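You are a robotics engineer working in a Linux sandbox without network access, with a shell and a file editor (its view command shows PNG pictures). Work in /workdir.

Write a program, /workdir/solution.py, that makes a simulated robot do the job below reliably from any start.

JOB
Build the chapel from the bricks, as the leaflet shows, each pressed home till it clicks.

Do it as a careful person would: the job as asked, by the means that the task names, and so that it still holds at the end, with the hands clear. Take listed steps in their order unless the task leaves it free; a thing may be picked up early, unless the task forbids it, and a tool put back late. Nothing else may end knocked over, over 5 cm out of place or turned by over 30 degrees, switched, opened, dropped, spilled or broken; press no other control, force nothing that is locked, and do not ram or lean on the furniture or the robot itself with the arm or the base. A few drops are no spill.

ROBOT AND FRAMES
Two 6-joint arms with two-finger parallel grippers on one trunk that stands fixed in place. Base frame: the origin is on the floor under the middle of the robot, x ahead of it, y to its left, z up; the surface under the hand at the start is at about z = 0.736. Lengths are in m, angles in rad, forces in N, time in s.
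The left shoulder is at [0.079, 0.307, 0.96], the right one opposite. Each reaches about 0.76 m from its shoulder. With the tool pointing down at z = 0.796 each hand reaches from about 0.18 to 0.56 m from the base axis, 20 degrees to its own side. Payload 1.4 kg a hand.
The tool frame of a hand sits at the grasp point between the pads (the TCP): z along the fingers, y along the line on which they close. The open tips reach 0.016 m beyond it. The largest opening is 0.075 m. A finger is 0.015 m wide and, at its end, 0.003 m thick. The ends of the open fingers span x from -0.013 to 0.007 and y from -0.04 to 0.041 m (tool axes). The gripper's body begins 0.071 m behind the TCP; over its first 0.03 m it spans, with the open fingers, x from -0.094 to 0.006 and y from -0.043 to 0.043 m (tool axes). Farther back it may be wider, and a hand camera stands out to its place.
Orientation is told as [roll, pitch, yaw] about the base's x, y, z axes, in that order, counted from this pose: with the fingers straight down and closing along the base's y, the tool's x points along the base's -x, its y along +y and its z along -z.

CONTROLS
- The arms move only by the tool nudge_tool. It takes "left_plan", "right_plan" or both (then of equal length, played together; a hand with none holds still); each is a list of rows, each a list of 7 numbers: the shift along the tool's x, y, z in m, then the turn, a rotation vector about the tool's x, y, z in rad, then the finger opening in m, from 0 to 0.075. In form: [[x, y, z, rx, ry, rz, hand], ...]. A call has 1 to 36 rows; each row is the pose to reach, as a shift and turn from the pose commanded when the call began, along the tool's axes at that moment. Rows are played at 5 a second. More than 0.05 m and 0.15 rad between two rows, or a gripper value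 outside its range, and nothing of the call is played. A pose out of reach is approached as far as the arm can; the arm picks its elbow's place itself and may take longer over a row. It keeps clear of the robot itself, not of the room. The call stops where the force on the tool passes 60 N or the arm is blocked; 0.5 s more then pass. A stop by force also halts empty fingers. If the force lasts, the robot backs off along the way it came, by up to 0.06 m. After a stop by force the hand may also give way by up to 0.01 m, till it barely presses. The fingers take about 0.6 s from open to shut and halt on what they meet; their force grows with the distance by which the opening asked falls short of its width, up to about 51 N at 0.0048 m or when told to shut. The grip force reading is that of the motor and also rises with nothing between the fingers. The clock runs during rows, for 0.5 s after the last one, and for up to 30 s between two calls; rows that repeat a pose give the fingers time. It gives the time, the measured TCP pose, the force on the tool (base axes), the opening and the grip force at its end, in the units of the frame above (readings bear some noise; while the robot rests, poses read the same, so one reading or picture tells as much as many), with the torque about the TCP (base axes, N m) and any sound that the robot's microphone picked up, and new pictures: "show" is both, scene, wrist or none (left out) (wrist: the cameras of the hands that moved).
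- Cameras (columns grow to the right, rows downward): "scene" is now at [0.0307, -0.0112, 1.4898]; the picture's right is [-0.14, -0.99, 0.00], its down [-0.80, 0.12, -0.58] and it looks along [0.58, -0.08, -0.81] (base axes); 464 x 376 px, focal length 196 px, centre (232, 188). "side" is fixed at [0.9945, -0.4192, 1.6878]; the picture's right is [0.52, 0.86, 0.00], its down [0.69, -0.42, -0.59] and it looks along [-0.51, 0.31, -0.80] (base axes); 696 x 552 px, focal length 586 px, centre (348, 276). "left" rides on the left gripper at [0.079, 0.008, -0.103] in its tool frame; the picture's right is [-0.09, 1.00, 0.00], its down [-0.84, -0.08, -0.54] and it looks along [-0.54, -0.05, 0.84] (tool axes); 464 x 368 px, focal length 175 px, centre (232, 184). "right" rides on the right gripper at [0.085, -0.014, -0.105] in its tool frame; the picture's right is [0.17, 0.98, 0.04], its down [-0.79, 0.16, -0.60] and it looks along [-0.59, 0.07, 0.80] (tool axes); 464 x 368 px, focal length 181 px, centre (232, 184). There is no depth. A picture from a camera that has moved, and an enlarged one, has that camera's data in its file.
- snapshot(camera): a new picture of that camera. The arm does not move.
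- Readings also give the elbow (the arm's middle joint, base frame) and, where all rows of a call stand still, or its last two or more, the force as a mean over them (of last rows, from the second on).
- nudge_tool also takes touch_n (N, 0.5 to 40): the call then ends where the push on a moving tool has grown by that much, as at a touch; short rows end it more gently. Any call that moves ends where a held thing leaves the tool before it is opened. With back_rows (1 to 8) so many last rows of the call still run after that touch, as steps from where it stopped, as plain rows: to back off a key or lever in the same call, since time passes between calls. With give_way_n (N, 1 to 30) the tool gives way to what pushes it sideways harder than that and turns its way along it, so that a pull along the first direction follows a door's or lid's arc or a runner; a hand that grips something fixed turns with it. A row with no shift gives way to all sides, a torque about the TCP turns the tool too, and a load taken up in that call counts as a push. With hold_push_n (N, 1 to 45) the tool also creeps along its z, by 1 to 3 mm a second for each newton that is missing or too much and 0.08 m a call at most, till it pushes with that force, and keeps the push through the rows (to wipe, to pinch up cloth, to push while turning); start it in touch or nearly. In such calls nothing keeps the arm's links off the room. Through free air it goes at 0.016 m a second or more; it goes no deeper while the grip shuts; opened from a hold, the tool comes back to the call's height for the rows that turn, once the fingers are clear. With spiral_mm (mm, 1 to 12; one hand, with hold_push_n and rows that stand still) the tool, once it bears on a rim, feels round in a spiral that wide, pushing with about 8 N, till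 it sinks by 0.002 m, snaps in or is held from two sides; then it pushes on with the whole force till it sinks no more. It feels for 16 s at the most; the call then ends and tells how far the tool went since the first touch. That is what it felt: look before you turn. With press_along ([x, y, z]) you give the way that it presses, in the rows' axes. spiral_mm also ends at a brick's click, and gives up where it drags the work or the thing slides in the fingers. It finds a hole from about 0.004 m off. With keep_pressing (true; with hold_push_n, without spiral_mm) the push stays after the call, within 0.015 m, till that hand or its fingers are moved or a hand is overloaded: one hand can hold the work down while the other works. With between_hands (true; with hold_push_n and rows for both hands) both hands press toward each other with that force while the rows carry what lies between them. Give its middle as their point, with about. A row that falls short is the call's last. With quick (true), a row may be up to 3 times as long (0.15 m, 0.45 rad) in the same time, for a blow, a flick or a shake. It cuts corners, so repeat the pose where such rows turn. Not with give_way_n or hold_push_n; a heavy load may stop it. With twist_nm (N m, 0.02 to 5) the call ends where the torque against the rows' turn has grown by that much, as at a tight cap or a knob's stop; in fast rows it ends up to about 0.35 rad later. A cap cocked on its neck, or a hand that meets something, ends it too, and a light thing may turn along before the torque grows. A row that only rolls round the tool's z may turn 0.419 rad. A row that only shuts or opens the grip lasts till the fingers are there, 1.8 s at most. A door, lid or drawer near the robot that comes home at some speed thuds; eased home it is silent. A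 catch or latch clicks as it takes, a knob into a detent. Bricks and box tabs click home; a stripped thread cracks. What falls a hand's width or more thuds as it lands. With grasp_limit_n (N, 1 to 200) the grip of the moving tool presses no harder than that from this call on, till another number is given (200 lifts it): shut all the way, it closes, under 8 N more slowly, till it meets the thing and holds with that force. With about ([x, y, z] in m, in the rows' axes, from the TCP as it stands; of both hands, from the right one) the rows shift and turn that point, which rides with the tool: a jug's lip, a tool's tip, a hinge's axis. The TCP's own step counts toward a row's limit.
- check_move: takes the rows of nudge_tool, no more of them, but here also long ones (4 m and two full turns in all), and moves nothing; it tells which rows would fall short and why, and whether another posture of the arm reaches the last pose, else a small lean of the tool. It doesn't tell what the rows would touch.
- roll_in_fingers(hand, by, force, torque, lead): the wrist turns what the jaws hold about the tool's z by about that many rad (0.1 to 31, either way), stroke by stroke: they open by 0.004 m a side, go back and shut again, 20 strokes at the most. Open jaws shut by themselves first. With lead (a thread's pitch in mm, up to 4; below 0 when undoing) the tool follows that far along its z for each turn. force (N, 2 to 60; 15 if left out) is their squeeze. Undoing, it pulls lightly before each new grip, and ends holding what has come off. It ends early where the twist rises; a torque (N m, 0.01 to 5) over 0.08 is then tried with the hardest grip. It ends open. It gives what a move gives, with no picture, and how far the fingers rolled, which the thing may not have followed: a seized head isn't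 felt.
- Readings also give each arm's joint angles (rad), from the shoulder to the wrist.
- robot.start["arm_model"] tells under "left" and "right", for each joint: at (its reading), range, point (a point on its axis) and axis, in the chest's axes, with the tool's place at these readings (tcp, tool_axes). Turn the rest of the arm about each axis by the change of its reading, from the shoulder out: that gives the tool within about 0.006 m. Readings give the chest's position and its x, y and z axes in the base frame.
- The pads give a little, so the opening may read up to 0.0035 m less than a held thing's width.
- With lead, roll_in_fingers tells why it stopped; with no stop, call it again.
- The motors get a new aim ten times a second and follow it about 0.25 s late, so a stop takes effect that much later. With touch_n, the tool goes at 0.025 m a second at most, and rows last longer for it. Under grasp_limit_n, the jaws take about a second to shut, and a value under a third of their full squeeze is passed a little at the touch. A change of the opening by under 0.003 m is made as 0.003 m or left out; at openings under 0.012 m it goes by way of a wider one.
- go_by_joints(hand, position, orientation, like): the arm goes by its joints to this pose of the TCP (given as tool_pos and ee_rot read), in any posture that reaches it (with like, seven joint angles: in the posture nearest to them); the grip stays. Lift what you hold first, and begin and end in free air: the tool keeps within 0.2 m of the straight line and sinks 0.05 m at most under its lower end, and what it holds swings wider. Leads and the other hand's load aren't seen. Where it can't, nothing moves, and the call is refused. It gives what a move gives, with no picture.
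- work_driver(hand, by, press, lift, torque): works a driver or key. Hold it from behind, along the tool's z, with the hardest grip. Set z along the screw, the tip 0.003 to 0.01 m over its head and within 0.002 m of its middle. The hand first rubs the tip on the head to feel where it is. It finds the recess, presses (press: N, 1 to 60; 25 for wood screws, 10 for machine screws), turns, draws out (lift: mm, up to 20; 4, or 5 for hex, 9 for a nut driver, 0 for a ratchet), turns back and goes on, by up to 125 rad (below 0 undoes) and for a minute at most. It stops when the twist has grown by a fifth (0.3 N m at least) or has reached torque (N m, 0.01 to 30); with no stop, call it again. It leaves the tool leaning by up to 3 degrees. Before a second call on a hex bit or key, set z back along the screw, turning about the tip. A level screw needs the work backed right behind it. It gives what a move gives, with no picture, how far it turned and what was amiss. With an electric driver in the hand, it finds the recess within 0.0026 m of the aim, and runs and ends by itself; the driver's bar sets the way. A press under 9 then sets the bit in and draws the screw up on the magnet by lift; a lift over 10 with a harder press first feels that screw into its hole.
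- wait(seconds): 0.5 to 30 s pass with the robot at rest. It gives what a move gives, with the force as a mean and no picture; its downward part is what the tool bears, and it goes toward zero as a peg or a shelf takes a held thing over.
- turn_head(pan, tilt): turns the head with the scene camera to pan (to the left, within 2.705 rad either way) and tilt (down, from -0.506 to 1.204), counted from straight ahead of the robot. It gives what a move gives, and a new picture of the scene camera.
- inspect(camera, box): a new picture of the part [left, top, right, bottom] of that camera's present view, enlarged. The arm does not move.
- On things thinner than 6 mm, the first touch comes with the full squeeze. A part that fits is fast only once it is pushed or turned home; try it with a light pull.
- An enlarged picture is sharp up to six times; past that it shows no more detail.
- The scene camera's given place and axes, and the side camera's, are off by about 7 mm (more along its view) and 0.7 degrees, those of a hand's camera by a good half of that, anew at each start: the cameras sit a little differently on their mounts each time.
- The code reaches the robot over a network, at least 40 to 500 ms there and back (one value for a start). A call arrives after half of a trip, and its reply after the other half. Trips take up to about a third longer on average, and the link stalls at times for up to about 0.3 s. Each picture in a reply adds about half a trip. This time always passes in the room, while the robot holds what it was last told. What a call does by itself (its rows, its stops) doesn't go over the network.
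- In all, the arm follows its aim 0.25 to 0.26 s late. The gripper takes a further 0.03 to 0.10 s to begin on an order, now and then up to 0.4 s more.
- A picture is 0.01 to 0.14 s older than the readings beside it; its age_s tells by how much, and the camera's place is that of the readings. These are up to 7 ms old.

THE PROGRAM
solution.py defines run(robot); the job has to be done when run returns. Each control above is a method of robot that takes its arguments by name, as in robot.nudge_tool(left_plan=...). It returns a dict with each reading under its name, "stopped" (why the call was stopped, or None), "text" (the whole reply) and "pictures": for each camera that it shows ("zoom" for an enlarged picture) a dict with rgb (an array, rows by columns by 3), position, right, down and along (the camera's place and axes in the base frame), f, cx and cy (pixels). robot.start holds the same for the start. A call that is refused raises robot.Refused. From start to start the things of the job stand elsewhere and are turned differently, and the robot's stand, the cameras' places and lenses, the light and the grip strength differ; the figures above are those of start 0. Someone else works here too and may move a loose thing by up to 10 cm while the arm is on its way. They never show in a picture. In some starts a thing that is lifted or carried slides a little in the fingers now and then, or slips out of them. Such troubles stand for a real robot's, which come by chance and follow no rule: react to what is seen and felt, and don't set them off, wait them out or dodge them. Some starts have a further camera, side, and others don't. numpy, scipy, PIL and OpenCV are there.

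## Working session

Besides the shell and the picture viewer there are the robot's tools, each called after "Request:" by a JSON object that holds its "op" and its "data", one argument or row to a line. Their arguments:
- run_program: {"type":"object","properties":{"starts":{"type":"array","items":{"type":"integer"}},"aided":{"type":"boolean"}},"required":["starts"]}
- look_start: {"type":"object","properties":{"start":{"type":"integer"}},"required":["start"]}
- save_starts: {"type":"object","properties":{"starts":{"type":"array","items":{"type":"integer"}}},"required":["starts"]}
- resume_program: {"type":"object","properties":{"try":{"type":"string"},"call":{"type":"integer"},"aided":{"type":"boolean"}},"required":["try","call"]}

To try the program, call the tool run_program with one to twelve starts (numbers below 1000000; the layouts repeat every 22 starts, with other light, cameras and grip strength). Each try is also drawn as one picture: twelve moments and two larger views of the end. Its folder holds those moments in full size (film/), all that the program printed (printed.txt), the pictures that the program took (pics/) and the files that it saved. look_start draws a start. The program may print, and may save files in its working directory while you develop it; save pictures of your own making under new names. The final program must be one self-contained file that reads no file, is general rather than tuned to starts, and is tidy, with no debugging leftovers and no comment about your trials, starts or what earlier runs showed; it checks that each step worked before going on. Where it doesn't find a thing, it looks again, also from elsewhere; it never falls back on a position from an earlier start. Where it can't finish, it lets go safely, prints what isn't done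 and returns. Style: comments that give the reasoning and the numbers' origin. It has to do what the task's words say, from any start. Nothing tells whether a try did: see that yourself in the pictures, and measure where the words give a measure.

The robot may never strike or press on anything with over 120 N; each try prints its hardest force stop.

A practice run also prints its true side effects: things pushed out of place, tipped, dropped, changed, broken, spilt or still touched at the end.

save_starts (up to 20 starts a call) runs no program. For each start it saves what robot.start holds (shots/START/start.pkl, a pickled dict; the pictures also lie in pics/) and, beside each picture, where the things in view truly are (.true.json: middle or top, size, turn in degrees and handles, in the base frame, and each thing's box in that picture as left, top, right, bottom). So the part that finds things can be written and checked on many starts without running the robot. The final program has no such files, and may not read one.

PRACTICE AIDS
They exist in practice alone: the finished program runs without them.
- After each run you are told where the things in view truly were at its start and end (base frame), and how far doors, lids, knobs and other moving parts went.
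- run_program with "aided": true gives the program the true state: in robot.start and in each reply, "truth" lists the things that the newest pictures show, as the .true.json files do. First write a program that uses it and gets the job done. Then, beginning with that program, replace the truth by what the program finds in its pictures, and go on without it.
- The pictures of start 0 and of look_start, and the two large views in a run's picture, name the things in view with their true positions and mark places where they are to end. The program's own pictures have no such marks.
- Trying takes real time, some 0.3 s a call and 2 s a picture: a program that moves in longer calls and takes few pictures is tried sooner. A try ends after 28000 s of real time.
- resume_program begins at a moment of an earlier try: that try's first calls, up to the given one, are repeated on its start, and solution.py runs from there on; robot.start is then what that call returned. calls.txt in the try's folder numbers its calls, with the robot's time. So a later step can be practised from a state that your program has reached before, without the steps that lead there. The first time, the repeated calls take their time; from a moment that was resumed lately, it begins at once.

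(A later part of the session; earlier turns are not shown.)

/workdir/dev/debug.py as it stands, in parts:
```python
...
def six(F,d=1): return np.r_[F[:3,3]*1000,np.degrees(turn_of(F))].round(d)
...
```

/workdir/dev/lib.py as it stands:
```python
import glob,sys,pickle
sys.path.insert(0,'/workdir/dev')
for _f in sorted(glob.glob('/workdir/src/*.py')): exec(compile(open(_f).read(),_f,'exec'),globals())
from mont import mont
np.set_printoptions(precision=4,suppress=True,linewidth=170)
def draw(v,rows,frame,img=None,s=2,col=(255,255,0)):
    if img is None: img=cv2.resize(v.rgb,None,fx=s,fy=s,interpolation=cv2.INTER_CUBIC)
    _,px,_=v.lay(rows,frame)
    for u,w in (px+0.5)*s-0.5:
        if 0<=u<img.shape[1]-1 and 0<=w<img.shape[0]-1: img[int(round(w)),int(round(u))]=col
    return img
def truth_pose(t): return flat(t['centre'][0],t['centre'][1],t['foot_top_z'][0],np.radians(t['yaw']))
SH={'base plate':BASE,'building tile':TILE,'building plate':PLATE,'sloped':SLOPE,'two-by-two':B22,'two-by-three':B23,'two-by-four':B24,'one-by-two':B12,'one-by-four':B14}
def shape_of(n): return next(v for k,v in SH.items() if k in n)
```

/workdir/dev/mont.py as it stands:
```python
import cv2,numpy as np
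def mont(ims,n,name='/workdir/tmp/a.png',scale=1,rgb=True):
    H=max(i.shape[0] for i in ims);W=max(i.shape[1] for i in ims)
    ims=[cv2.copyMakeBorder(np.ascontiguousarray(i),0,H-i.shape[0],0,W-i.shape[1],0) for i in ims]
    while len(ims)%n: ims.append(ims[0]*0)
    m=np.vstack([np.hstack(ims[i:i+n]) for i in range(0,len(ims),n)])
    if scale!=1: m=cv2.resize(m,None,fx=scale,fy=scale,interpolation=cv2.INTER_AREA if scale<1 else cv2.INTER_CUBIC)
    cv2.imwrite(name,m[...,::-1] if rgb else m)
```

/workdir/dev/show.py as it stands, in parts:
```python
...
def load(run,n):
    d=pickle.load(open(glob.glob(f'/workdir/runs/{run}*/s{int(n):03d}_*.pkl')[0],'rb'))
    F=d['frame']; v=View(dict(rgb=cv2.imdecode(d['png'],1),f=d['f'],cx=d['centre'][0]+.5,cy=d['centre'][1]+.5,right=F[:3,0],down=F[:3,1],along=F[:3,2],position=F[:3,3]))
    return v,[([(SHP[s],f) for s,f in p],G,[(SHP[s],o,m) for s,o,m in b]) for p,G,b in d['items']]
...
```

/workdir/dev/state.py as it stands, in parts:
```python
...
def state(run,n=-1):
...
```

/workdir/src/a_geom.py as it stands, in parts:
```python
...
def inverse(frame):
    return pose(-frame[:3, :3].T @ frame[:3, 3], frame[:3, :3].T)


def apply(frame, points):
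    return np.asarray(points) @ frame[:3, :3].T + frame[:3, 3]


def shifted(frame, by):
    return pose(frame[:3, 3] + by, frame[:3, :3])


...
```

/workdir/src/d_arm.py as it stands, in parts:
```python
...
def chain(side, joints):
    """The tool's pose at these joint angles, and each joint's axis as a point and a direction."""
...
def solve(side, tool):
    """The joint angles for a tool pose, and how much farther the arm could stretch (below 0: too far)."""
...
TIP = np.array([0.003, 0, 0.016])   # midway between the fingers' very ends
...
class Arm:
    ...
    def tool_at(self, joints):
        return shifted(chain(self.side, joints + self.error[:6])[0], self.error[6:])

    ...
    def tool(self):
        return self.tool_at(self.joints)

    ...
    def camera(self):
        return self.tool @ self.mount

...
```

```bash
cd /workdir; ls runs/023_start8 | grep -v pkl; ls runs/023_start8/film; ls runs | tail -20; df -h . | tail -1
```

```text
calls.txt
film
film.png
pics
printed.txt
solution.py
trace.txt
00_0s.png
01_50s.png
02_107s.png
03_165s.png
04_262s.png
05_387s.png
06_522s.png
07_680s.png
08_840s.png
09_1038s.png
10_1281s.png
11_1524s.png
017_start21
018_start14
018_start2
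020_start28
020_start36
021_start28
021_start29
021_start32
021_start36
022_start29
022_start32
022_start36
023_start11
023_start16
023_start17
023_start29
023_start32
023_start36
023_start5
023_start8
/dev/vda        252G  3.7G   78G   5% /
```

View /workdir/runs/023_start8/film.png

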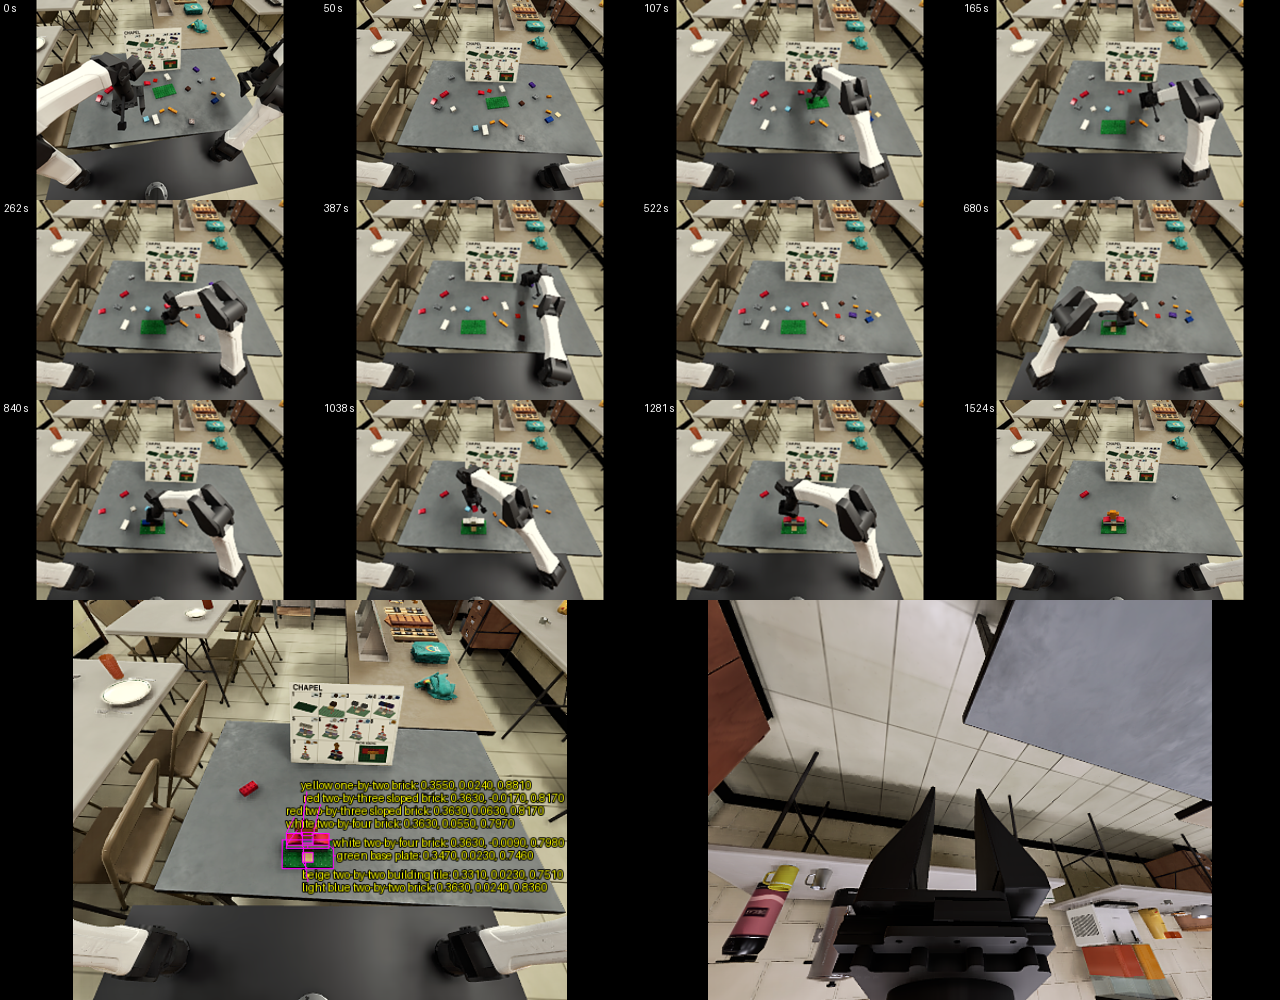

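```bash
cd /workdir; for s in 8 32; do grep -E "BUILT|MISHAP|END|slide back" runs/023_start$s/trace.txt | cut -c1-110; done
```

```text
[057] MISHAP the purple 2x3 brick is not where it was seen
[067] MISHAP the right hand does not settle on the purple 2x3 brick
[072] MISHAP the purple 2x3 brick is not where it was seen
[106] BUILT 1 beige 2x2 tile t 553.60 clicked True
[118] BUILT 2 brown 2x2 brick t 590.80 clicked True
[133] BUILT 3 grey 2x3 brick t 651.60 clicked True
[143] BUILT 4 grey 2x3 brick t 699.60 clicked True
[150] BUILT 5 brown 2x2 brick t 735.50 clicked True
[166] BUILT 6 blue 2x3 brick t 797.90 clicked True
[180]   slide back 14.05
[180] BUILT 7 purple 2x3 brick t 857.50 clicked True
[189] BUILT 8 white 2x4 brick t 903.20 clicked True
[202]   slide back 12.38
[202] BUILT 9 white 2x4 brick t 960.90 clicked True
[217] BUILT 10 white 2x2 brick t 1014.70 clicked True
[225] BUILT 11 red 2x3 sloped brick t 1057.30 clicked True
[243] BUILT 12 red 2x3 sloped brick t 1125.90 clicked True
[255] BUILT 13 light blue 2x2 brick t 1161.60 clicked True
[273]   slide back 13.50
[273] BUILT 14 red 2x2 plate t 1232.80 clicked True
[300] BUILT 15 yellow 1x2 brick t 1318.30 clicked True
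[329] BUILT 16 yellow 1x2 brick t 1419.40 clicked True
[347] BUILT 17 yellow 1x4 brick t 1474.00 clicked True
[361] BUILT 18 yellow 1x2 brick t 1517.50 clicked True
[361] END real 1979.74 cpu 92.65
[042] MISHAP the right hand does not settle on the red 2x3 sloped brick
[066] BUILT 1 beige 2x2 tile t 368.50 clicked True
[079]   slide back 20.19
[079] BUILT 2 brown 2x2 brick t 411.80 clicked True
[092] BUILT 3 grey 2x3 brick t 459.70 clicked True
[101] BUILT 4 grey 2x3 brick t 506.00 clicked True
[124] BUILT 5 brown 2x2 brick t 598.60 clicked True
[135] BUILT 6 blue 2x3 brick t 652.90 clicked True
[153] BUILT 7 purple 2x3 brick t 725.50 clicked True
[163]   slide back 14.76
[163] BUILT 8 white 2x4 brick t 772.20 clicked True
[178] BUILT 9 white 2x4 brick t 827.70 clicked True
[188] BUILT 10 white 2x2 brick t 880.40 clicked True
[204] BUILT 11 red 2x3 sloped brick t 951.00 clicked True
[226] BUILT 12 red 2x3 sloped brick t 1038.20 clicked True
[238] BUILT 13 light blue 2x2 brick t 1091.90 clicked True
[250] BUILT 14 red 2x2 plate t 1144.60 clicked True
[262] BUILT 15 yellow 1x2 brick t 1187.00 clicked True
[281] BUILT 16 yellow 1x2 brick t 1257.00 clicked True
[296] BUILT 17 yellow 1x4 brick t 1313.30 clicked True
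[358] BUILT 18 yellow 1x2 brick t 1457.80 clicked True
[358] END real 1952.26 cpu 89.96
```

```bash
cd /workdir; grep -E "^\[0(5[4-9]|6[0-9]|7[0-9])\]" runs/023_start8/trace.txt | cut -c1-150; echo; tail -42 runs/023_start5/trace.txt | cut -c1-150
```

```text
[054]   miss 37.55 2.96 -3.24
[054]   sight purple 2x3 brick 0.61 [16.1  1.3  0.1  3.1  4.5  4. ]
[055]   miss 29.82 -2.17 3.44
[055]   sight purple 2x3 brick 0.79 [41.9 -5.6 -1.1  0.1 -1.5  0.2]
[056]   miss 49.13 8.28 -0.45
[056]   sight purple 2x3 brick 0.51 [-24.8   2.5   0.7  -0.1   1.9  -3.8]
[057] MISHAP the purple 2x3 brick is not where it was seen
[057] survey 20 of 20 plate [348.3  41.1 740.    0.    0.  -90. ] head -5.00
[058] take right purple 2x3 brick [ 710.12 -426.59] lean 50.00 t 321.40
[058]   sight purple 2x3 brick 0.90 [ 3.6 -3.5 -1.7 -0.5 -0.2  0.3]
[059]   sight purple 2x3 brick 0.91 [ 2.2  2.5 -0.7 -0.9  2.3 -2.3]
[060]   miss 6.35 -0.27 -4.43
[060]     crept 2.57
[060]   sight purple 2x3 brick 0.83 [-24.7  -4.7  -0.2  -1.1   3.7  -1.8]
[061]   miss 27.23 5.05 -0.57
[061]   sight purple 2x3 brick 0.72 [-19.9   3.2  -0.2  -0.5   2.9  -4.1]
[062]   miss 14.64 -4.77 -2.95
[062]   sight purple 2x3 brick 0.61 [ -0.8  -3.2  -0.1  -0.5   3.7 -14.2]
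[063]   miss 7.64 -4.33 1.30
[063]   sight purple 2x3 brick 0.62 [ 0.9  6.5  0.5  0.3  3.7 -5.8]
[064]   miss 6.75 -10.18 1.95
[064]   sight purple 2x3 brick 0.77 [-0.6  8.4  0.8  0.7  4.1  8.5]
[065]   miss 3.67 -4.37 0.46
[065]   sight purple 2x3 brick 0.65 [27.7 -2.1  0.6  0.4 -2.9 -8.3]
[066]   miss 31.41 0.95 1.39
[066]   sight purple 2x3 brick 0.88 [-11.7  -0.6  -1.3   0.6   5.2   8.4]
[067]   miss 17.15 6.69 4.92
[067] MISHAP the right hand does not settle on the purple 2x3 brick
[067] survey 20 of 20 plate [348.3  41.1 740.    0.    0.  -90. ] head -5.00
[068] take right purple 2x3 brick [ 709.87 -426.14] lean 50.00 t 365.60
[068]     crept 1.39
[068]   sight purple 2x3 brick 0.92 [ 0.6 -4.4 -2.4 -0.4 -0.1  0.3]
[069]   sight purple 2x3 brick 0.74 [14.7  6.4  0.6 -0.6  0.3  2.1]
[070]   miss 15.64 -4.89 -5.08
[070]   sight purple 2x3 brick 0.63 [101.    3.3  -0.   -0.6   1.4   1. ]
[071]   miss 98.44 0.73 -3.16
[071]   sight purple 2x3 brick 0.49 [34.6  2.5  1.3 -0.4 -0.5 -1.4]
[072] MISHAP the purple 2x3 brick is not where it was seen
[072] survey 20 of 20 plate [348.3  41.1 740.    0.    0.  -90. ] head -5.00
[073] take right purple 2x3 brick [ 710.64 -412.89] lean 45.00 t 395.10
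[073]   sight purple 2x3 brick 0.93 [ 4.8 -5.4  2.2 -1.3  0.3 -0.1]
[074]   sight purple 2x3 brick 0.85 [ 6.8  3.4  0.4 -1.5  0.2  1. ]
[075]   miss 2.19 -8.69 -5.95
[075]   sight purple 2x3 brick 0.88 [ 0.3 -0.6  0.4 -1.5  0.3 -0.1]
[076]   miss 2.58 1.53 -3.55
[076]   sight purple 2x3 brick 0.86 [ 1.7 -0.2  0.7 -1.3  0.3 -0.2]
[077]   miss 0.68 -1.99 -6.57
[077]   sight purple 2x3 brick 0.89 [ 2.9 -0.6  1.  -1.5  0.2  0.3]
[078]   miss 0.23 -1.06 -0.93
[078]   width 46.60
[078]   held 0.89 [-0.2  1.  -0.3  0.8  0.4 -0.8]
[079]   hold 0.89 [ 0.1 -0.6 -0.7  1.  -0.6  0.4]
[079] set down purple 2x3 brick [ 420. -360.]

[037]   sight yellow 1x2 brick 0.88 [ 6.4 -8.3  4.2 -4.6 -0.6 -2.5]
[038]   sight yellow 1x2 brick 0.93 [ 7.9  3.8 -4.6  0.5 -0.9  3.6]
[039]   miss 10.17 0.26 1.91
[039]   sight yellow 1x2 brick 0.90 [ 4.7 -1.7  0.5  0.6  0.6 -0.2]
[040]   miss 10.49 5.12 -5.91
[040]   sight yellow 1x2 brick 0.93 [-0.1 -0.6 -0.1 -0.2  0.3 -0.3]
[041]   miss 11.66 7.81 -5.70
[041]   sight yellow 1x2 brick 0.90 [ 0.   0.5 -0.2 -1.1 -0.9 -0.1]
[042]   miss 11.81 7.73 -5.93
[042]   sight yellow 1x2 brick 0.88 [ 5.7  0.4 -0.5  0.7 -1.4 -0.4]
[043]   miss 17.87 8.89 -5.41
[043]   sight yellow 1x2 brick 0.89 [-2.5  1.7  0.7  0.2 -1.3 -0.6]
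[044]   miss 14.16 9.17 -5.53
[044]   sight yellow 1x2 brick 0.90 [-2.6  2.3 -0.6  0.7 -1.1 -1.6]
[045]   miss 11.75 9.11 -5.52
[045]   sight yellow 1x2 brick 0.91 [-1.1  1.5  0.7  0.9 -0.7 -0. ]
[046]   miss 1.08 9.41 -6.06
[046] MISHAP the left hand does not settle on the yellow 1x2 brick
[046] survey 20 of 20 plate [339.9 -27.7 740.   -0.   -0.  -90.1] head -4.62
[047] rake left yellow 1x4 brick [697.9   -5.23] [-72.02  34.83   0.  ] t 266.30
[047]   sight yellow 1x4 brick 0.95 [ 9.7 -6.4 -3.  -0.4 -1.   1. ]
[049]   touch [ 1.19 -0.72 23.47] [-0.16 -3.16 23.3 ]
[050]   sight yellow 1x4 brick 0.04 [27.7 -0.2  6.4  0.1  0.1  0.5]
[051] MISHAP the yellow 1x4 brick is not where it was seen
[051] survey 20 of 20 plate [339.9 -27.7 740.   -0.   -0.  -90.1] head -4.62
[052] rake left yellow 1x4 brick [691.75  -4.96] [-71.83  35.22   0.  ] t 301.20
[052]   sight yellow 1x4 brick 0.60 [-3.9  3.4 12.1 -6.4 -3.1  2.1]
[053] MISHAP the yellow 1x4 brick is not where it was seen
[053] survey 20 of 20 plate [339.9 -27.7 740.   -0.   -0.  -90.1] head -4.62
[054] rake left yellow 1x4 brick [691.74  -4.98] [-71.83  35.23   0.  ] t 324.00
[054]   sight yellow 1x4 brick 0.64 [-7.7  5.3 14.6 -1.5 -1.   0.9]
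[056]   touch [-4.42 14.04 -7.86] [ 0.06 -3.16 23.3 ]
[057]   sight yellow 1x4 brick 0.04 [22.1  6.2  8.1  0.1 -0.1  4.4]
[058] MISHAP the yellow 1x4 brick is not where it was seen
[058] survey 20 of 20 plate [339.9 -27.7 740.   -0.   -0.  -90.1] head -4.62
[059] rake left yellow 1x4 brick [691.71  -4.98] [-71.83  35.22   0.  ] t 356.20
[059]     crept 2.82
[059]     crept 3.36
[059]   sight yellow 1x4 brick 0.59 [-3.9  2.9 11.7 -5.6 -2.6  1.8]
[060] MISHAP the yellow 1x4 brick is not where it was seen
[060] STOP the yellow 1x4 brick is not where it was seen
[060] END real 375.10 cpu 61.10
```

```bash
cd /workdir; sed -n 1,60p runs/023_start11/trace.txt | cut -c1-140; sed -n 255,339p src/c_survey.py
```

```text
[000] survey 20 of 20 plate [621.6 -26.1 740.    0.    0.  -63.7] head -13.14
[001] bearings left True 0.90 [ 6.4 -2.5  6.6 -1.1 -0.8 -2.7]
[002] bearings left True 0.93 [-1.3 -0.6 -0.5 -0.1  0.2  0.1]
[003] bearings right True 0.87 [-10.4  10.8  15.8   1.9   0.8   1.4]
[004] bearings right True 0.92 [-0.9 -0.   0.  -0.1  0.1  0.1]
[005] survey 20 of 20 plate [620.7 -26.1 740.    0.    0.  -63.6] head -13.14
[006] site [330. -20. 740.   0.   0. -60.]
[006] take left white 2x4 brick [398.22  -7.26] lean 14.82 t 33.10
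[006]   sight white 2x4 brick 0.88 [-0.9 -1.4  3.  -0.3  0.1  0.1]
[007]   sight white 2x4 brick 0.87 [-0.5  0.4 -0.1 -0.4  0.3 -0.2]
[008]   miss 0.37 -1.35 -0.07
[008]   width 62.70
[008]   hold 0.83 [-0.1  0.5 -0.8  0.1 -0.  -0. ]
[008] set down white 2x4 brick [480. 220.]
[009]   clutter 0.00
[009]   sight white 2x4 brick 0.89 [ 1.5 -0.9  1.8 -0.1 -0.5  0.1]
[010] site [330. -20. 740.   0.   0. -60.]
[010] take right green base plate [620.7  -26.05] lean 45.00 t 51.50
[010]   sight green base plate 0.82 [ 1.1  2.8  0.6  0.7 -0.1 -0.3]
[011]   sight green base plate 0.73 [-23.4   2.1  -2.    1.2  -0.4  -0.4]
[012]   miss 18.56 -16.43 5.87
[012]   sight green base plate 0.80 [14.6  2.5  1.5  0.5 -0.4 -0.6]
[013]   miss 14.66 15.78 2.64
[013]   sight green base plate 0.80 [-0.8  2.2 -0.5  0.5 -0.2  0. ]
[014]   miss 0.27 -0.65 2.83
[014]   sight green base plate 0.80 [-0.1  2.7 -0.2  0.5 -0.2 -0.4]
[015]   miss 1.26 -2.41 3.13
[015]   sight green base plate 0.80 [-1.1  1.3 -0.2  0.5 -0.3 -0.2]
[016]   miss 0.63 -0.18 3.08
[016]     crept 1.02
[016]   sight green base plate 0.69 [-5.8  9.2 -1.4  0.9 -0.2 -0.5]
[017]   miss 5.14 -0.36 4.83
[017]   sight green base plate 0.72 [-1.3  3.8 -0.5  0.9 -0.6 -0.2]
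[018]   miss 1.80 2.97 3.51
[018]   sight green base plate 0.79 [ 3.   2.3  1.   0.4 -0.6  0.2]
[019]   miss 6.62 5.90 2.65
[019] MISHAP the right hand does not settle on the green base plate
[019] survey 20 of 20 plate [623.4  -7.3 740.    0.    0.  -66.1] head -13.14
[020] site [330. -20. 740.   0.   0. -60.]
[020] take right green base plate [623.4   -7.33] lean 45.00 t 135.90
[020]     crept 0.85
[020]   sight green base plate 0.82 [-0.2  2.4  0.4  0.4 -0.1 -0.2]
[021]   sight green base plate 0.71 [-27.6  10.4  -3.5   1.3  -0.8  -0.6]
[022]   miss 20.97 -16.27 7.48
[022]   sight green base plate 0.68 [-3.9 18.9 -0.5  0.1 -0.9  0.9]
[023]   miss 6.44 6.88 7.66
[023]   sight green base plate 0.69 [-10.4  -2.6   0.2  -0.   -1.2   0.9]
[024]   miss 9.47 2.55 6.84
[024]   sight green base plate 0.71 [-24.2  -2.   -1.1  -0.6  -1.4  -2.1]
[025]   miss 20.10 -7.98 8.30
[025]   sight green base plate 0.68 [-17.3  11.1   0.2  -1.2   0.4   2.2]
[026]   miss 12.26 9.87 5.65
[026]   sight green base plate 0.70 [-8.7 -5.   0.4 -0.6 -0.2  0.1]
[027]   miss 8.73 4.63 8.11
[027]   sight green base plate 0.70 [11.5  8.2 -0.2  1.1 -0.4  0.1]
[028]   miss 0.79 29.14 7.10
[028]   sight green base plate 0.70 [ 7.   1.7  0.5 -0.   0.3  0.7]
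[029]   miss 0.58 27.79 6.75
[029] MISHAP the right hand does not settle on the green base plate
[029] survey 20 of 20 plate [610.8  65.5 740.    0.    0.  -63.1] head -13.14
        top = cv2.fillConvexPoly(np.zeros_like(middle), cv2.convexHull(cv2.findNonZero(np.uint8(self.bare))), 1)
        self.things = top * ~self.bare
        self.outline = self.ground_outline(top)

    def ground_outline(self, mask):
        pixels = cv2.convexHull(cv2.findNonZero(np.uint8(mask)))[:, 0]
        return np.float32(on_level(self.view, self.camera, pixels, self.table)[:, :2])

    def leaflet(self, known):
        """The leaflet as a list of one box, or of none. It is the big thing at the table's far side."""
        mask = self.things.copy()
        for shape, frame in known:
            silhouette(self.view, shape, inverse(self.camera) @ frame, mask, 0)
        count, labels, stats, middles = cv2.connectedComponentsWithStats(np.uint8(grown(grown(mask, -25), 25)))
        far = [k for k in range(1, count) if on_level(self.view, self.camera, middles[k], self.table)[0] > 0.6]
        if not far:
            return []
        blob = labels == max(far, key=lambda k: stats[k, 4])
        self.things = self.things * ~grown(blob, 3)
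        # Its foot is the straight part of the blob's lower border; bricks that touch it there are outvoted.
        columns = np.flatnonzero(blob.any(axis=0))
        rows = len(blob) - 1 - blob[::-1, columns].argmax(axis=0)
        border = on_level(self.view, self.camera, np.column_stack([columns, rows]), self.table)
        pairs = np.random.default_rng(0).integers(len(border), size=(200, 2))
        lines = [flat(*border[a], np.arctan2(*(border[b] - border[a])[1::-1]) - np.pi / 2) for a, b in np.sort(pairs)[:, ::-1]]
        foot = max(lines, key=lambda line: (np.abs(apply(inverse(line), border)[:, 0]) < 0.005).sum())
        back, along, _ = apply(inverse(foot), border).T
        along = along[back < 0.03]   # higher up, the card looks wider than it is
        # The card leans back by a good 15 degrees and is 0.3 m high.
        middle = foot @ pose((0, (along.min() + along.max()) / 2, 0), (0, np.radians(15), 0)) @ pose((0.1, 0, 0.16))
        return [(middle, (0.1, np.ptp(along) / 2 + 0.01, 0.18))]

    def base_plate(self, parts):
        """The pose of the base plate with what is built on it, or None."""
        red, green, blue = np.moveaxis(self.view.rgb.astype(np.int16), 2, 0)
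        greens = grown(grown(self.things * (green > 1.2 * red + 8) * (green > 1.15 * blue + 8), 7), -7)
        count, labels, stats, _ = cv2.connectedComponentsWithStats(np.uint8(greens))
        best, spread = (0.5, None), (0.01, 0.01, 0.002, 0.01, 0.01, 0.1)
        for label in np.argsort(-stats[1:, 4])[:2] + 1:
            mask = labels == label
            if stats[label, 4] < 1500 or self.bare[grown(mask, 25) & ~mask].mean() < 0.15:
                continue
            ground = on_level(self.view, self.camera, np.argwhere(mask)[:, ::-1], self.table + THIN)
            (x, y), _, angle = cv2.minAreaRect(np.float32(ground[:, :2]))
            view = View(cropped(self.picture, stats[label, :2] - 120, stats[label, :2] + stats[label, 2:4] + 80))
            for yaw in np.radians(angle) + np.arange(2 if len(parts) == 1 else 4) * np.pi / 2:
                seen, quality = locate(view, parts, inverse(self.camera) @ flat(x, y, self.table, yaw), 0.025,
                                       spread, turns=np.radians([-2, 0, 2]), keep=4)
                if quality > best[0]:
                    best = (quality, view, seen)
        return best[1] and self.camera @ locate_on_studs(best[1], parts, best[2], 0.002, spread)[0]

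    def loose_pieces(self, known):
        """Sightings of all small shapes but those in known, a list of (shape, pose)."""
        mask = self.things.copy()
        for shape, frame in known:
            silhouette(self.view, shape, inverse(self.camera) @ frame, mask, 0)
        # Bricks have bare table about them; the pictures on the leaflet do not.
        mask = grown(grown(mask, -4), 4) & (cv2.blur(np.float32(self.bare), (81, 81)) > 0.15)
        count, labels, stats, _ = cv2.connectedComponentsWithStats(np.uint8(mask))
        trials = []
        for label in range(1, count):
            if stats[label, 4] < 200:
                continue
            pixels = np.argwhere(labels == label)[:, ::-1]
            # A blob too big for one brick may be several that touch: search it cell by cell.
            cell = 110 if stats[label, 4] < 4500 and stats[label, 2:4].max() < 110 else 45
            cells = (pixels - pixels.min(axis=0)) // cell @ (1, 1000)
            for key in np.unique(cells):
                part = pixels[cells == key]
                if len(part) >= 200:
                    low = np.maximum(part.min(axis=0) - 70, 0)
                    view = View(cropped(self.picture, low, part.max(axis=0) + 70))
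                    patch = np.zeros(view.rgb.shape[:2], np.uint8)
                    patch[part[:, 1] - low[1], part[:, 0] - low[0]] = 1
                    trials += search_patch(view, self.camera, grown(patch, 2), self.table)
        found, taken = [], [footprint(*part) for part in known]
        for sighting in sorted(trials, key=lambda s: -s.worth):
            ground = footprint(sighting.shape, sighting.frame)
            if all(overlap(ground, other) < 1e-4 for other in taken):
                own = silhouette(self.view, sighting.shape, inverse(self.camera) @ sighting.frame)
                if self.bare[grown(own, 16) & ~grown(own, 6)].mean() > 0.3 and self.bare[own > 0].mean() < 0.5:
                    found.append(sighting)
                    taken.append(ground)
        return found
```

```bash
cd /workdir; python3 dev/show.py 0.75 023_start11:11,12,13,14,15,17 023_start5:38,39,41,44 023_start8:60,61; grep -E "^\[0(2[5-9]|3[0-9]|4[0-6])\]" runs/023_start5/trace.txt | grep -E "take|TEXT|MISHAP|width|hold" | cut -c1-250
```

```text
[026] take right white 2x2 brick [ 682.19 -199.75] lean 33.00 t 174.80
[027] take right white 2x2 brick [ 683.17 -196.9 ] lean 40.00 t 177.50
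[029]   width 30.80
[030]   hold 0.93 [-0.9  0.  -1.2  0.6  0.6 -0.1]
[032] take left red 2x3 sloped brick [490.26 186.54] lean 14.82 t 101.30
[034]   width 30.80
[035]   hold 0.92 [-1.2  0.  -2.5 -0.2  0.7  0. ]
[035]     TEXT nudge_tool stopped in row 10 (left hand): the held thing left the tool; the commanded pose is now the measured one
[035] MISHAP the red 2x3 sloped brick slipped out of the left hand
[036] take left yellow 1x4 brick [697.93  -5.25] lean 50.00 t 219.20
[037] take left yellow 1x2 brick [708.89 407.89] lean 45.00 t 234.40
[046] MISHAP the left hand does not settle on the yellow 1x2 brick
```

View /workdir/tmp/a.png

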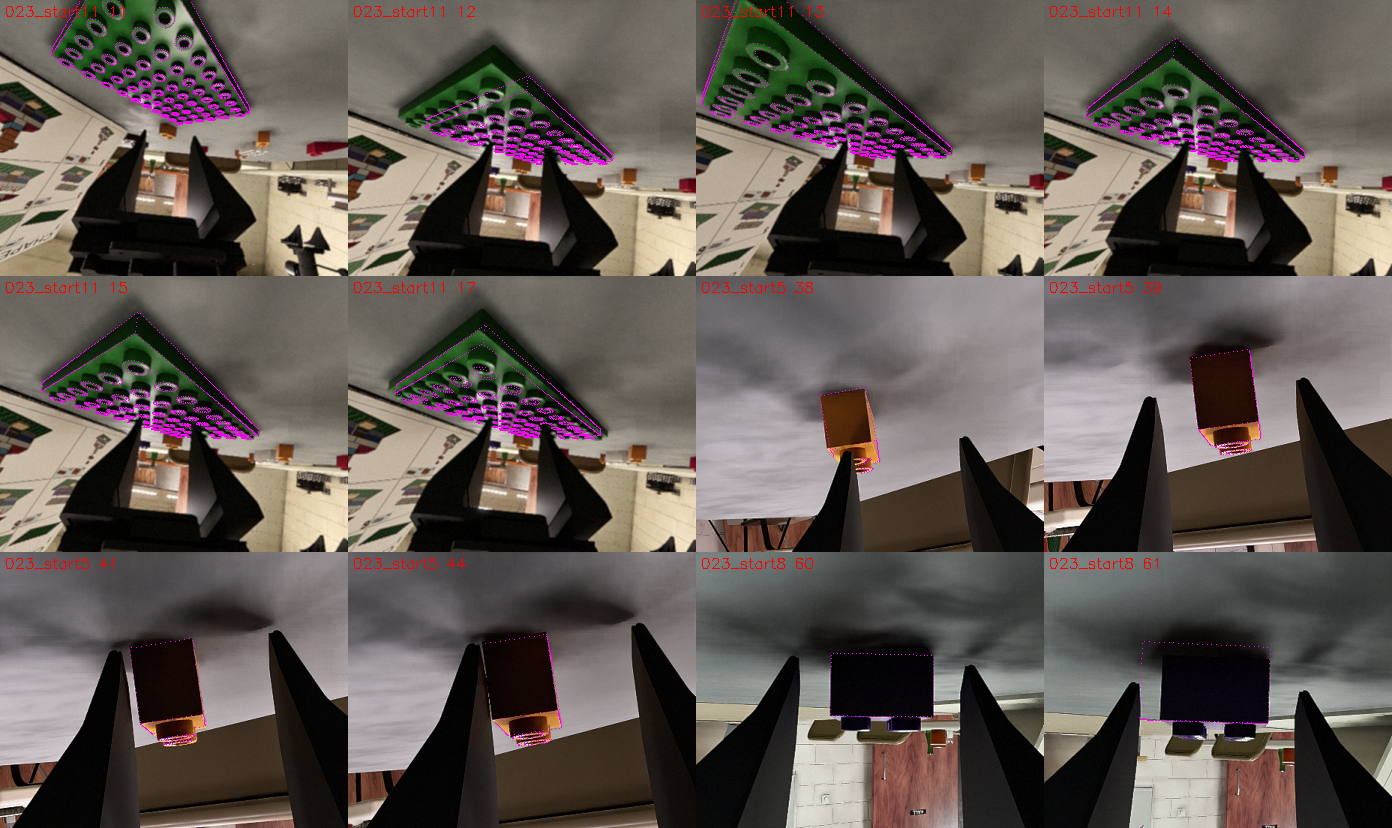

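```bash
cd /workdir; sed -n 1,254p src/c_survey.py
```

```text
# ---------------------------------------------------------------- finding pieces on the table

def footprint(shape, frame):
    x, y = shape.half
    return apply(frame, [(-x, -y, 0), (x, -y, 0), (x, y, 0), (-x, y, 0)])[:, :2]


def overlap(one, other):
    return cv2.intersectConvexConvex(np.float32(one * 1000), np.float32(other * 1000))[0] * 1e-6


def on_level(view, camera, pixels, height):
    """Where the rays through these pixels meet the level plane at height."""
    rays = view.ray(pixels) @ camera[:3, :3].T
    return camera[:3, 3] + rays * ((height - camera[2, 3]) / rays[..., 2:])


def mosaic(tiles):
    """Joins overlapping enlarged pictures of one camera and focal length into one picture."""
    origin = np.max([(t['cx'], t['cy']) for t in tiles], axis=0)
    shifts = [origin - (t['cx'], t['cy']) for t in tiles]
    size = tuple(int(n) for n in np.max(shifts, axis=0) + tiles[0]['rgb'].shape[1::-1] - 1)
    joined = np.zeros((size[1], size[0], 3), np.uint8)
    filled = np.zeros((size[1], size[0]), bool)
    for tile, (u, v) in zip(tiles, shifts):
        move = np.float32([[1, 0, u], [0, 1, v]])
        laid = cv2.warpAffine(tile['rgb'], move, size, borderMode=cv2.BORDER_REPLICATE)
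        covered = cv2.warpAffine(np.ones(tile['rgb'].shape[:2], np.uint8), move, size, flags=cv2.INTER_NEAREST) > 0
        shared = covered & filled
        # Each picture has its own exposure; a step at a seam would read as an edge.
        gain = np.median((joined[shared] + 1.0) / (laid[shared] + 1.0), axis=0) if shared.any() else 1
        joined[covered & ~filled] = np.clip(laid[covered & ~filled] * gain, 0, 255)
        filled |= covered
    return dict(tiles[0], rgb=joined, cx=origin[0], cy=origin[1])


def cropped(picture, low, high):
    low = np.maximum(low, 0).astype(int)
    return dict(picture, rgb=picture['rgb'][low[1]:int(high[1]), low[0]:int(high[0])],
                cx=picture['cx'] - low[0], cy=picture['cy'] - low[1])


def bare_table(rgb, middle):
    """The table top: the smooth region, free of edges, that covers most of the mask middle."""
    smooth = cv2.GaussianBlur(np.log(rgb.astype(np.float32) + 30), (0, 0), 1.2)
    steep = cv2.magnitude(cv2.Sobel(smooth, -1, 1, 0), cv2.Sobel(smooth, -1, 0, 1)).max(axis=2) * 0.53
    tint = smooth - smooth.mean(axis=2, keepdims=True)
    coloured = np.abs(tint - np.median(tint[middle], axis=0)).max(axis=2) > 0.1
    busy = cv2.morphologyEx(np.uint8((steep > 0.11) | coloured), cv2.MORPH_CLOSE, np.ones((5, 5), np.uint8))
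    _, labels = cv2.connectedComponents(1 - busy, connectivity=4)
    votes = np.bincount(labels[middle])
    votes[0] = 0
    return labels == votes.argmax()


def edge_headings(view, camera, mask, height):
    """The likeliest headings, modulo a quarter turn, of the straight level edges within mask."""
    gx, gy = view.slopes(1.4)
    channel = (gx ** 2 + gy ** 2).argmax(axis=2)[..., None]
    gx, gy = (np.take_along_axis(g, channel, 2)[..., 0][mask] for g in (gx, gy))
    pixels = np.argwhere(mask)[:, ::-1].astype(float)
    strength = np.hypot(gx, gy) + 1e-9
    run = (on_level(view, camera, pixels + np.column_stack([-gy, gx]) / strength[:, None], height)
           - on_level(view, camera, pixels, height))
    degrees = np.degrees(np.arctan2(run[:, 1], run[:, 0])).round().astype(int) % 90
    votes = np.bincount(degrees, np.minimum(strength, 0.5) ** 2, 90)
    votes = sum(np.roll(votes, k) * (4 - abs(k)) for k in range(-3, 4))
    headings = []
    for _ in range(3):
        peak = int(votes.argmax())
        headings.append(np.radians(peak))
        votes[np.arange(peak - 7, peak + 8) % 90] = 0
    return headings


def silhouette(view, shape, frame, mask=None, value=1):
    mask = np.zeros(view.rgb.shape[:2], np.uint8) if mask is None else mask
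    points = apply(frame, np.vstack([shape.corners, shape.studs]))
    if points[:, 2].min() > 0.01:
        cv2.fillConvexPoly(mask, cv2.convexHull(np.int32(view.project(points).round())), value)
    return mask


def grown(mask, by):
    return (cv2.dilate if by > 0 else cv2.erode)(np.uint8(mask), np.ones((2 * abs(by) + 1,) * 2, np.uint8)) > 0


def colour_of(view, shape, frame):
    """Brightness, red over green and blue over green of a fitted shape, as logs against the table's."""
    mask = silhouette(view, shape, frame)
    millimetre = max(1, round(0.001 * view.f / frame[2, 3]))
    inner, around = grown(mask, -millimetre), grown(mask, 20 * millimetre) & ~grown(mask, 8 * millimetre)
    if inner.sum() < 10 or around.sum() < 10:
        return np.zeros(3)
    colours, ground = np.log(view.rgb[inner] + 12.0), np.log(view.rgb[around] + 12.0)
    grey = np.ptp(ground, axis=1) < 0.3
    ground = ground[grey] if grey.sum() > 10 else ground
    # Glare bleaches a brick's top, so its colour is read from its darker part.
    order = np.argsort(colours.mean(axis=1))
    red, green, blue = colours[order[len(order) // 10:len(order) // 2]].mean(axis=0) - np.median(ground, axis=0)
    return np.array([(red + green + blue) / 3, red - green, blue - green])


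# What colour_of gives for each plastic, and how much that varies with light and camera.
COLOURS = {
    'green': ((-0.95, -1.1, -0.85), (0.3, 0.25, 0.25)),
    'red': ((-1.2, 1.65, 0.1), (0.3, 0.3, 0.45)),
    'purple': ((-1.25, 0.52, 0.98), (0.3, 0.15, 0.18)),
    'blue': ((-1.35, -0.55, 0.98), (0.3, 0.2, 0.18)),
    'light blue': ((-0.4, -0.4, 0.22), (0.3, 0.1, 0.1)),
    'yellow': ((-0.9, 0.5, -1.12), (0.3, 0.13, 0.25)),
    'brown': ((-1.6, 0.48, -0.21), (0.3, 0.15, 0.15)),
    'grey': ((-0.75, 0.01, 0.01), (0.25, 0.06, 0.06)),
    'white': ((0.1, 0.04, -0.05), (0.25, 0.06, 0.06)),
    'beige': ((0.3, 0.07, -0.25), (0.3, 0.08, 0.13)),
}


def colour_miss(colour, name):
    """By how many spreads a colour misses a plastic's; glare may add white light, at a price."""
    (level, red, blue), spread = COLOURS[name]
    glare = np.array([0, 0.02, 0.05, 0.1, 0.2, 0.4, 0.8, 1.4])
    plain = np.array([red, 0, blue]) + level - (red + blue) / 3
    seen = np.log(np.exp(2.2 * plain) + glare[:, None]) / 2.2   # light adds up before the camera's gamma
    seen = np.column_stack([seen.mean(axis=1), seen[:, 0] - seen[:, 1], seen[:, 2] - seen[:, 1]])
    return float(np.sqrt((((seen - colour) / spread) ** 2).sum(axis=1) + 9 * np.sqrt(glare)).min())


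# The colours in which each shape lies on the table, spare bricks included.
STOCK = {BASE: ('green',), TILE: ('beige',), PLATE: ('red',), SLOPE: ('red',), B12: ('yellow',), B14: ('yellow',),
         B22: ('brown', 'white', 'light blue', 'grey'), B23: ('grey', 'blue', 'purple'), B24: ('white', 'red')}


class Sighting:
    """A shape found in a picture: its pose in the room, how well it fits and its colour."""

    def __init__(self, view, camera, shape, frame, rows):
        self.shape, self.frame = shape, camera @ frame
        evidence, inside = view.evidence(rows, frame)
        self.quality = np.average(evidence * inside, weights=rows[:, 7])
        if shape is TILE:   # its few edges are easily matched, so its top has to be blank as well
            ghosts = PLATE.outline(inverse(frame)[:3, 3], 0.0015)
            self.quality -= view.evidence(ghosts[ghosts[:, 6] != 0], frame)[0].mean()
        self.colour = colour_of(view, shape, frame)
        oddness = min(colour_miss(self.colour, name) for name in STOCK[shape])
        # Part of a brick fits a smaller shape as well as the whole fits its own, but is worth less.
        self.worth = (self.quality - 0.42) * rows[:, 7].sum() / (1 + min(oddness / 6, 1) ** 2)


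def search_patch(view, camera, mask, table):
    """Tries each small shape near the middle of mask, along the headings of the edges there."""
    to_camera, radius = inverse(camera), 26
    middle = on_level(view, camera, np.argwhere(mask).mean(axis=0)[::-1], table + 0.012)
    headings = edge_headings(view, camera, mask, table + 0.012)
    trials = []
    for shape in SMALL_SHAPES:
        own = []
        for yaw in np.add.outer(headings, np.arange(0, shape.period - 0.1, np.pi / 2)).ravel():
            frame = flat(middle[0], middle[1], table, yaw)
            rows = visible_edges([(shape, np.eye(4))], apply(inverse(frame), camera[:3, 3]), 0.003)
            scores = view.slide(rows, to_camera @ frame, radius, 1)
            shift = np.array(np.unravel_index(scores.argmax(), scores.shape))[::-1] - radius
            frame[:3, 3] = on_level(view, camera, view.project(apply(to_camera, frame[:3, 3])) + shift, table)
            own.append(((scores.max() - 0.22) * len(rows), shape, frame))
        trials += sorted(own, key=lambda trial: -trial[0])[:2 if shape.sloped else 1]
    best = max(trial[0] for trial in trials)
    sightings = []
    for worth, shape, frame in trials:
        if worth > 0.4 * best:
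            rows = visible_edges([(shape, np.eye(4))], apply(inverse(frame), camera[:3, 3]), 0.0015)
            seen = view.refine(rows, to_camera @ frame, (0.003, 0.003, 0.004, 0.005, 0.005, 0.1),
                               reaches=(0.0025, 0.0018, 0.0014, 0.0012))
            sightings.append(Sighting(view, camera, shape, seen, rows))
    return [sighting for sighting in sightings if sighting.quality > 0.62]


def locate(view, parts, frame, radius, spread, turns=(0,), lifts=(0,), blinds=(), keep=3):
    """Finds parts near frame: slides their edges over the picture, then refines the best matches.

    turns and lifts are tried about and along the frame's z. Returns the pose and its quality.
    """
    rows = seen_edges(parts, frame, 0.003, blinds)
    rows = rows[view.inside(view.lay(rows, frame)[1])]
    if len(rows) < 10:
        return frame, 0.0
    rows = rows[np.random.default_rng(0).permutation(len(rows))[:400]]
    anchor = rows[:, :3].mean(axis=0)
    scale = view.f / apply(frame, anchor)[2]
    shrink = max(1, round(scale * 0.0008))
    reach = max(1, round(radius * scale / shrink))
    peaks = []
    for turn in turns:
        for lift in lifts:
            trial = frame @ pose(anchor + lift * UP, turn * UP) @ pose(-anchor)
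            scores = view.slide(rows, trial, reach, shrink)
            start, normal = apply(trial, anchor), trial[:3, 2]
            for _ in range(keep):
                v, u = np.unravel_index(scores.argmax(), scores.shape)
                ray = view.ray(view.project(start) + shrink * (np.array([u, v]) - reach))
                peaks.append((scores[v, u], shifted(trial, ray * (start @ normal) / (ray @ normal) - start)))
                scores[max(v - 5, 0):v + 6, max(u - 5, 0):u + 6] = 0
    results, tried = [], []
    for _, trial in sorted(peaks, key=lambda peak: -peak[0]):
        place = apply(trial, anchor)
        if len(tried) < keep and all(norm(view.project(place) - view.project(other)) > 0.005 * scale for other in tried):
            tried.append(place)
            rows = seen_edges(parts, trial, 0.002, blinds)
            trial = view.refine(rows, trial, spread, reaches=(0.003, 0.0025, 0.002, 0.0015, 0.001))
            results.append((view.quality(rows, trial), trial))
    frame = max(results, key=lambda result: result[0])[1]
    rows = seen_edges(parts, frame, 0.0012, blinds)
    frame = view.refine(rows, frame, spread, reaches=(0.0012, 0.0008, 0.0006, 0.0005))
    return frame, view.quality(rows, frame)


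def locate_on_studs(view, parts, frame, radius, spread, blinds=(), **search):
    """As locate, but also tries the fit one stud further each way: a field of studs matches there nearly as well."""
    def support(at):
        return view.support(seen_edges(parts, at, 0.002, blinds), at)

    best = locate(view, parts, frame, radius, spread, blinds=blinds, **search)
    for _ in range(8):
        others = [locate(view, parts, best[0] @ pose((x * PITCH, y * PITCH, 0)), 0.002, spread, blinds=blinds, keep=1)
                  for x, y in ((1, 0), (-1, 0), (0, 1), (0, -1))]
        other = max(others, key=lambda result: support(result[0]))
        if support(other[0]) <= support(best[0]) + 10:
            break
        best = other
    return best


def locate_widely(view, parts, frame, blinds):
    """Finds studded parts with a camera that may look some 6 degrees away from where it is thought to."""
    best, spread = (frame, 0.0), (0.02, 0.02, 0.02, 0.1, 0.1, 0.1)
    for pitch, sway in product((0, -0.07, 0.07), repeat=2):
        if best[1] < 0.85:
            other = locate(view, parts, pose(turn=(pitch, sway, 0)) @ frame, 0.012 + 0.06 * norm(frame[:3, 3]), spread,
                           turns=np.radians([-6, -3, 0, 3, 6]), lifts=(-0.012, 0, 0.012), blinds=blinds)
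            best = max(best, other, key=lambda result: result[1])
    return locate_on_studs(view, parts, best[0], 0.002, spread, blinds)


class Overview:
    """What a picture from well above shows of the table, at about a pixel to the millimetre."""

    def __init__(self, picture, camera, table):
        self.picture, self.camera, self.table = picture, camera, table
        self.view = View(picture)
        middle = np.zeros(self.view.rgb.shape[:2], np.uint8)
        corners = [(x, y, table) for x, y in ((0.3, -0.3), (0.6, -0.3), (0.6, 0.3), (0.3, 0.3))]
        cv2.fillConvexPoly(middle, np.int32(self.view.project(apply(inverse(camera), corners))), 1)
        self.bare = bare_table(self.view.rgb, middle > 0)
```

```bash
cd /workdir; grep -nE " 2(4[0-9]|5[0-2])\.[0-9]" runs/023_start5/calls.txt | cut -c1-260 | head -8; cat dev/state.py dev/lib.py
```

```text
169:169 240.4 s nudge_tool
170:170 240.5 s inspect
171:171 242.8 s nudge_tool
172:172 242.9 s inspect
173:173 245.4 s nudge_tool
174:174 245.5 s inspect
175:175 248.0 s nudge_tool
176:176 248.1 s inspect
import sys,glob; sys.path.insert(0,'/workdir/dev')
from lib import *
import lib
lib.log=print; lib.six=lambda F,d=1: np.r_[F[:3,3]*1000,np.degrees(turn_of(F))].round(d)
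SHP={s.name:s for s in SMALL_SHAPES+(BASE,)}
class R: start=pickle.load(open('/workdir/shots/0/start.pkl','rb'))
def state(run,n=-1):
    d=pickle.load(open(sorted(glob.glob(f'/workdir/runs/{run}*/d[0-9][0-9][0-9]*.pkl'))[n],'rb'))
    b=Builder(R); r=b.room; r.outline=d['outline']; r.leaflet=d['leaflet']; r.built=d['built']; b.site=d['site']
    r.plate=Piece(BASE,'green',d['plate']); r.loose=[Piece(SHP[s],c,f) for s,c,f in d['found']]
    for h,x in zip(b.hands,d['hands']):
        h.joints,h.error,h.mount,h.width,h.held=(x[k] for k in ('joints','error','mount','width','held'))
        h.grasp=x['grasp'] and Grasp(*x['grasp'])
        if x['piece']: h.piece=next((p for p in r.loose+[r.plate] if np.allclose(p.frame,x['piece'][2])),None) or Piece(SHP[x['piece'][0]],*x['piece'][1:])
    return b
import glob,sys,pickle
sys.path.insert(0,'/workdir/dev')
for _f in sorted(glob.glob('/workdir/src/*.py')): exec(compile(open(_f).read(),_f,'exec'),globals())
from mont import mont
np.set_printoptions(precision=4,suppress=True,linewidth=170)
def draw(v,rows,frame,img=None,s=2,col=(255,255,0)):
    if img is None: img=cv2.resize(v.rgb,None,fx=s,fy=s,interpolation=cv2.INTER_CUBIC)
    _,px,_=v.lay(rows,frame)
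    for u,w in (px+0.5)*s-0.5:
        if 0<=u<img.shape[1]-1 and 0<=w<img.shape[0]-1: img[int(round(w)),int(round(u))]=col
    return img
def truth_pose(t): return flat(t['centre'][0],t['centre'][1],t['foot_top_z'][0],np.radians(t['yaw']))
SH={'base plate':BASE,'building tile':TILE,'building plate':PLATE,'sloped':SLOPE,'two-by-two':B22,'two-by-three':B23,'two-by-four':B24,'one-by-two':B12,'one-by-four':B14}
def shape_of(n): return next(v for k,v in SH.items() if k in n)
```

```bash
cd /workdir; cat > tmp/t20.py <<'E'
import sys; sys.path.insert(0,'dev')
from state import *
b=state('023_start5',1); h=b.hands[0]
print(h.error, h.joints, solve(h.side,shifted(h.tool,-h.error[6:]))[1])
print('cam',h.camera[:3,3],'tool',h.tool[:3,3])
for p in b.room.loose:
    if '1x2' in p.name: print(p.name,lib.six(p.frame))
import glob,pickle
last=None
fs=[pickle.load(open(glob.glob(f'runs/023_start5/s{n:03d}_*')[0],'rb'))['frame'] for n in range(38,47)]
tm=inverse(chain(1,h.joints)[0])@fs[-1]
for f in fs:
    j,s=solve(1,f@inverse(tm)); print(j,s, (h.tool_at(j)@h.mount)[:3,3], apply(h.tool_at(j),TIP))
E
python3 tmp/t20.py
```

```text
[-0.0103  0.0104  0.0188  0.0442 -0.0002  0.007   0.0145  0.0003 -0.0024] [-0.2267  0.6883  1.5625  0.7677  1.3366 -1.3938] 0.11172444621820704
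cam [0.4361 0.096  0.8877] tool [0.481  0.1986 0.7998]
yellow 1x2 brick [573.4 231.6 740.    0.    0.   17.1]
yellow 1x2 brick [462.  414.6 740.    0.    0.  136.2]
yellow 1x2 brick [708.8 407.8 740.    0.    0.   47.1]
[-0.279   0.6577  1.5092  0.8753  1.3296 -1.4839] 0.10041689033134732 [0.4348 0.0735 0.9117] [0.4763 0.1788 0.8078]
[-0.2738  0.6763  1.5888  0.7346  1.3171 -1.427 ] 0.11292644862825896 [0.4296 0.0792 0.8842] [0.4795 0.1829 0.7825]
[-0.2793  0.7447  1.4916  0.7828  1.3147 -1.4885] 0.09774346671271478 [0.4491 0.0704 0.8789] [0.4929 0.1766 0.777 ]
[-0.2724  0.7315  1.4968  0.8041  1.3217 -1.4685] 0.09853651810048442 [0.4444 0.0744 0.8839] [0.4875 0.18   0.7811]
[-0.27    0.7275  1.5031  0.804   1.3223 -1.4602] 0.09949231516300572 [0.4425 0.076  0.8841] [0.4859 0.1815 0.7812]
[-0.267   0.7251  1.4963  0.8169  1.3299 -1.4626] 0.09845571602767283 [0.4432 0.0764 0.8876] [0.4855 0.1814 0.7838]
[-0.2487  0.695   1.5317  0.8104  1.3413 -1.4194] 0.10389692055423022 [0.4356 0.0861 0.8929] [0.4792 0.1893 0.7878]
[-0.2469  0.6933  1.535   0.8157  1.3391 -1.4167] 0.10440631263181588 [0.4341 0.0874 0.8926] [0.4771 0.191  0.7877]
[-0.2267  0.6883  1.5625  0.7677  1.3366 -1.3938] 0.10872645295726274 [0.4361 0.096  0.8877] [0.4814 0.1993 0.7835]
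```

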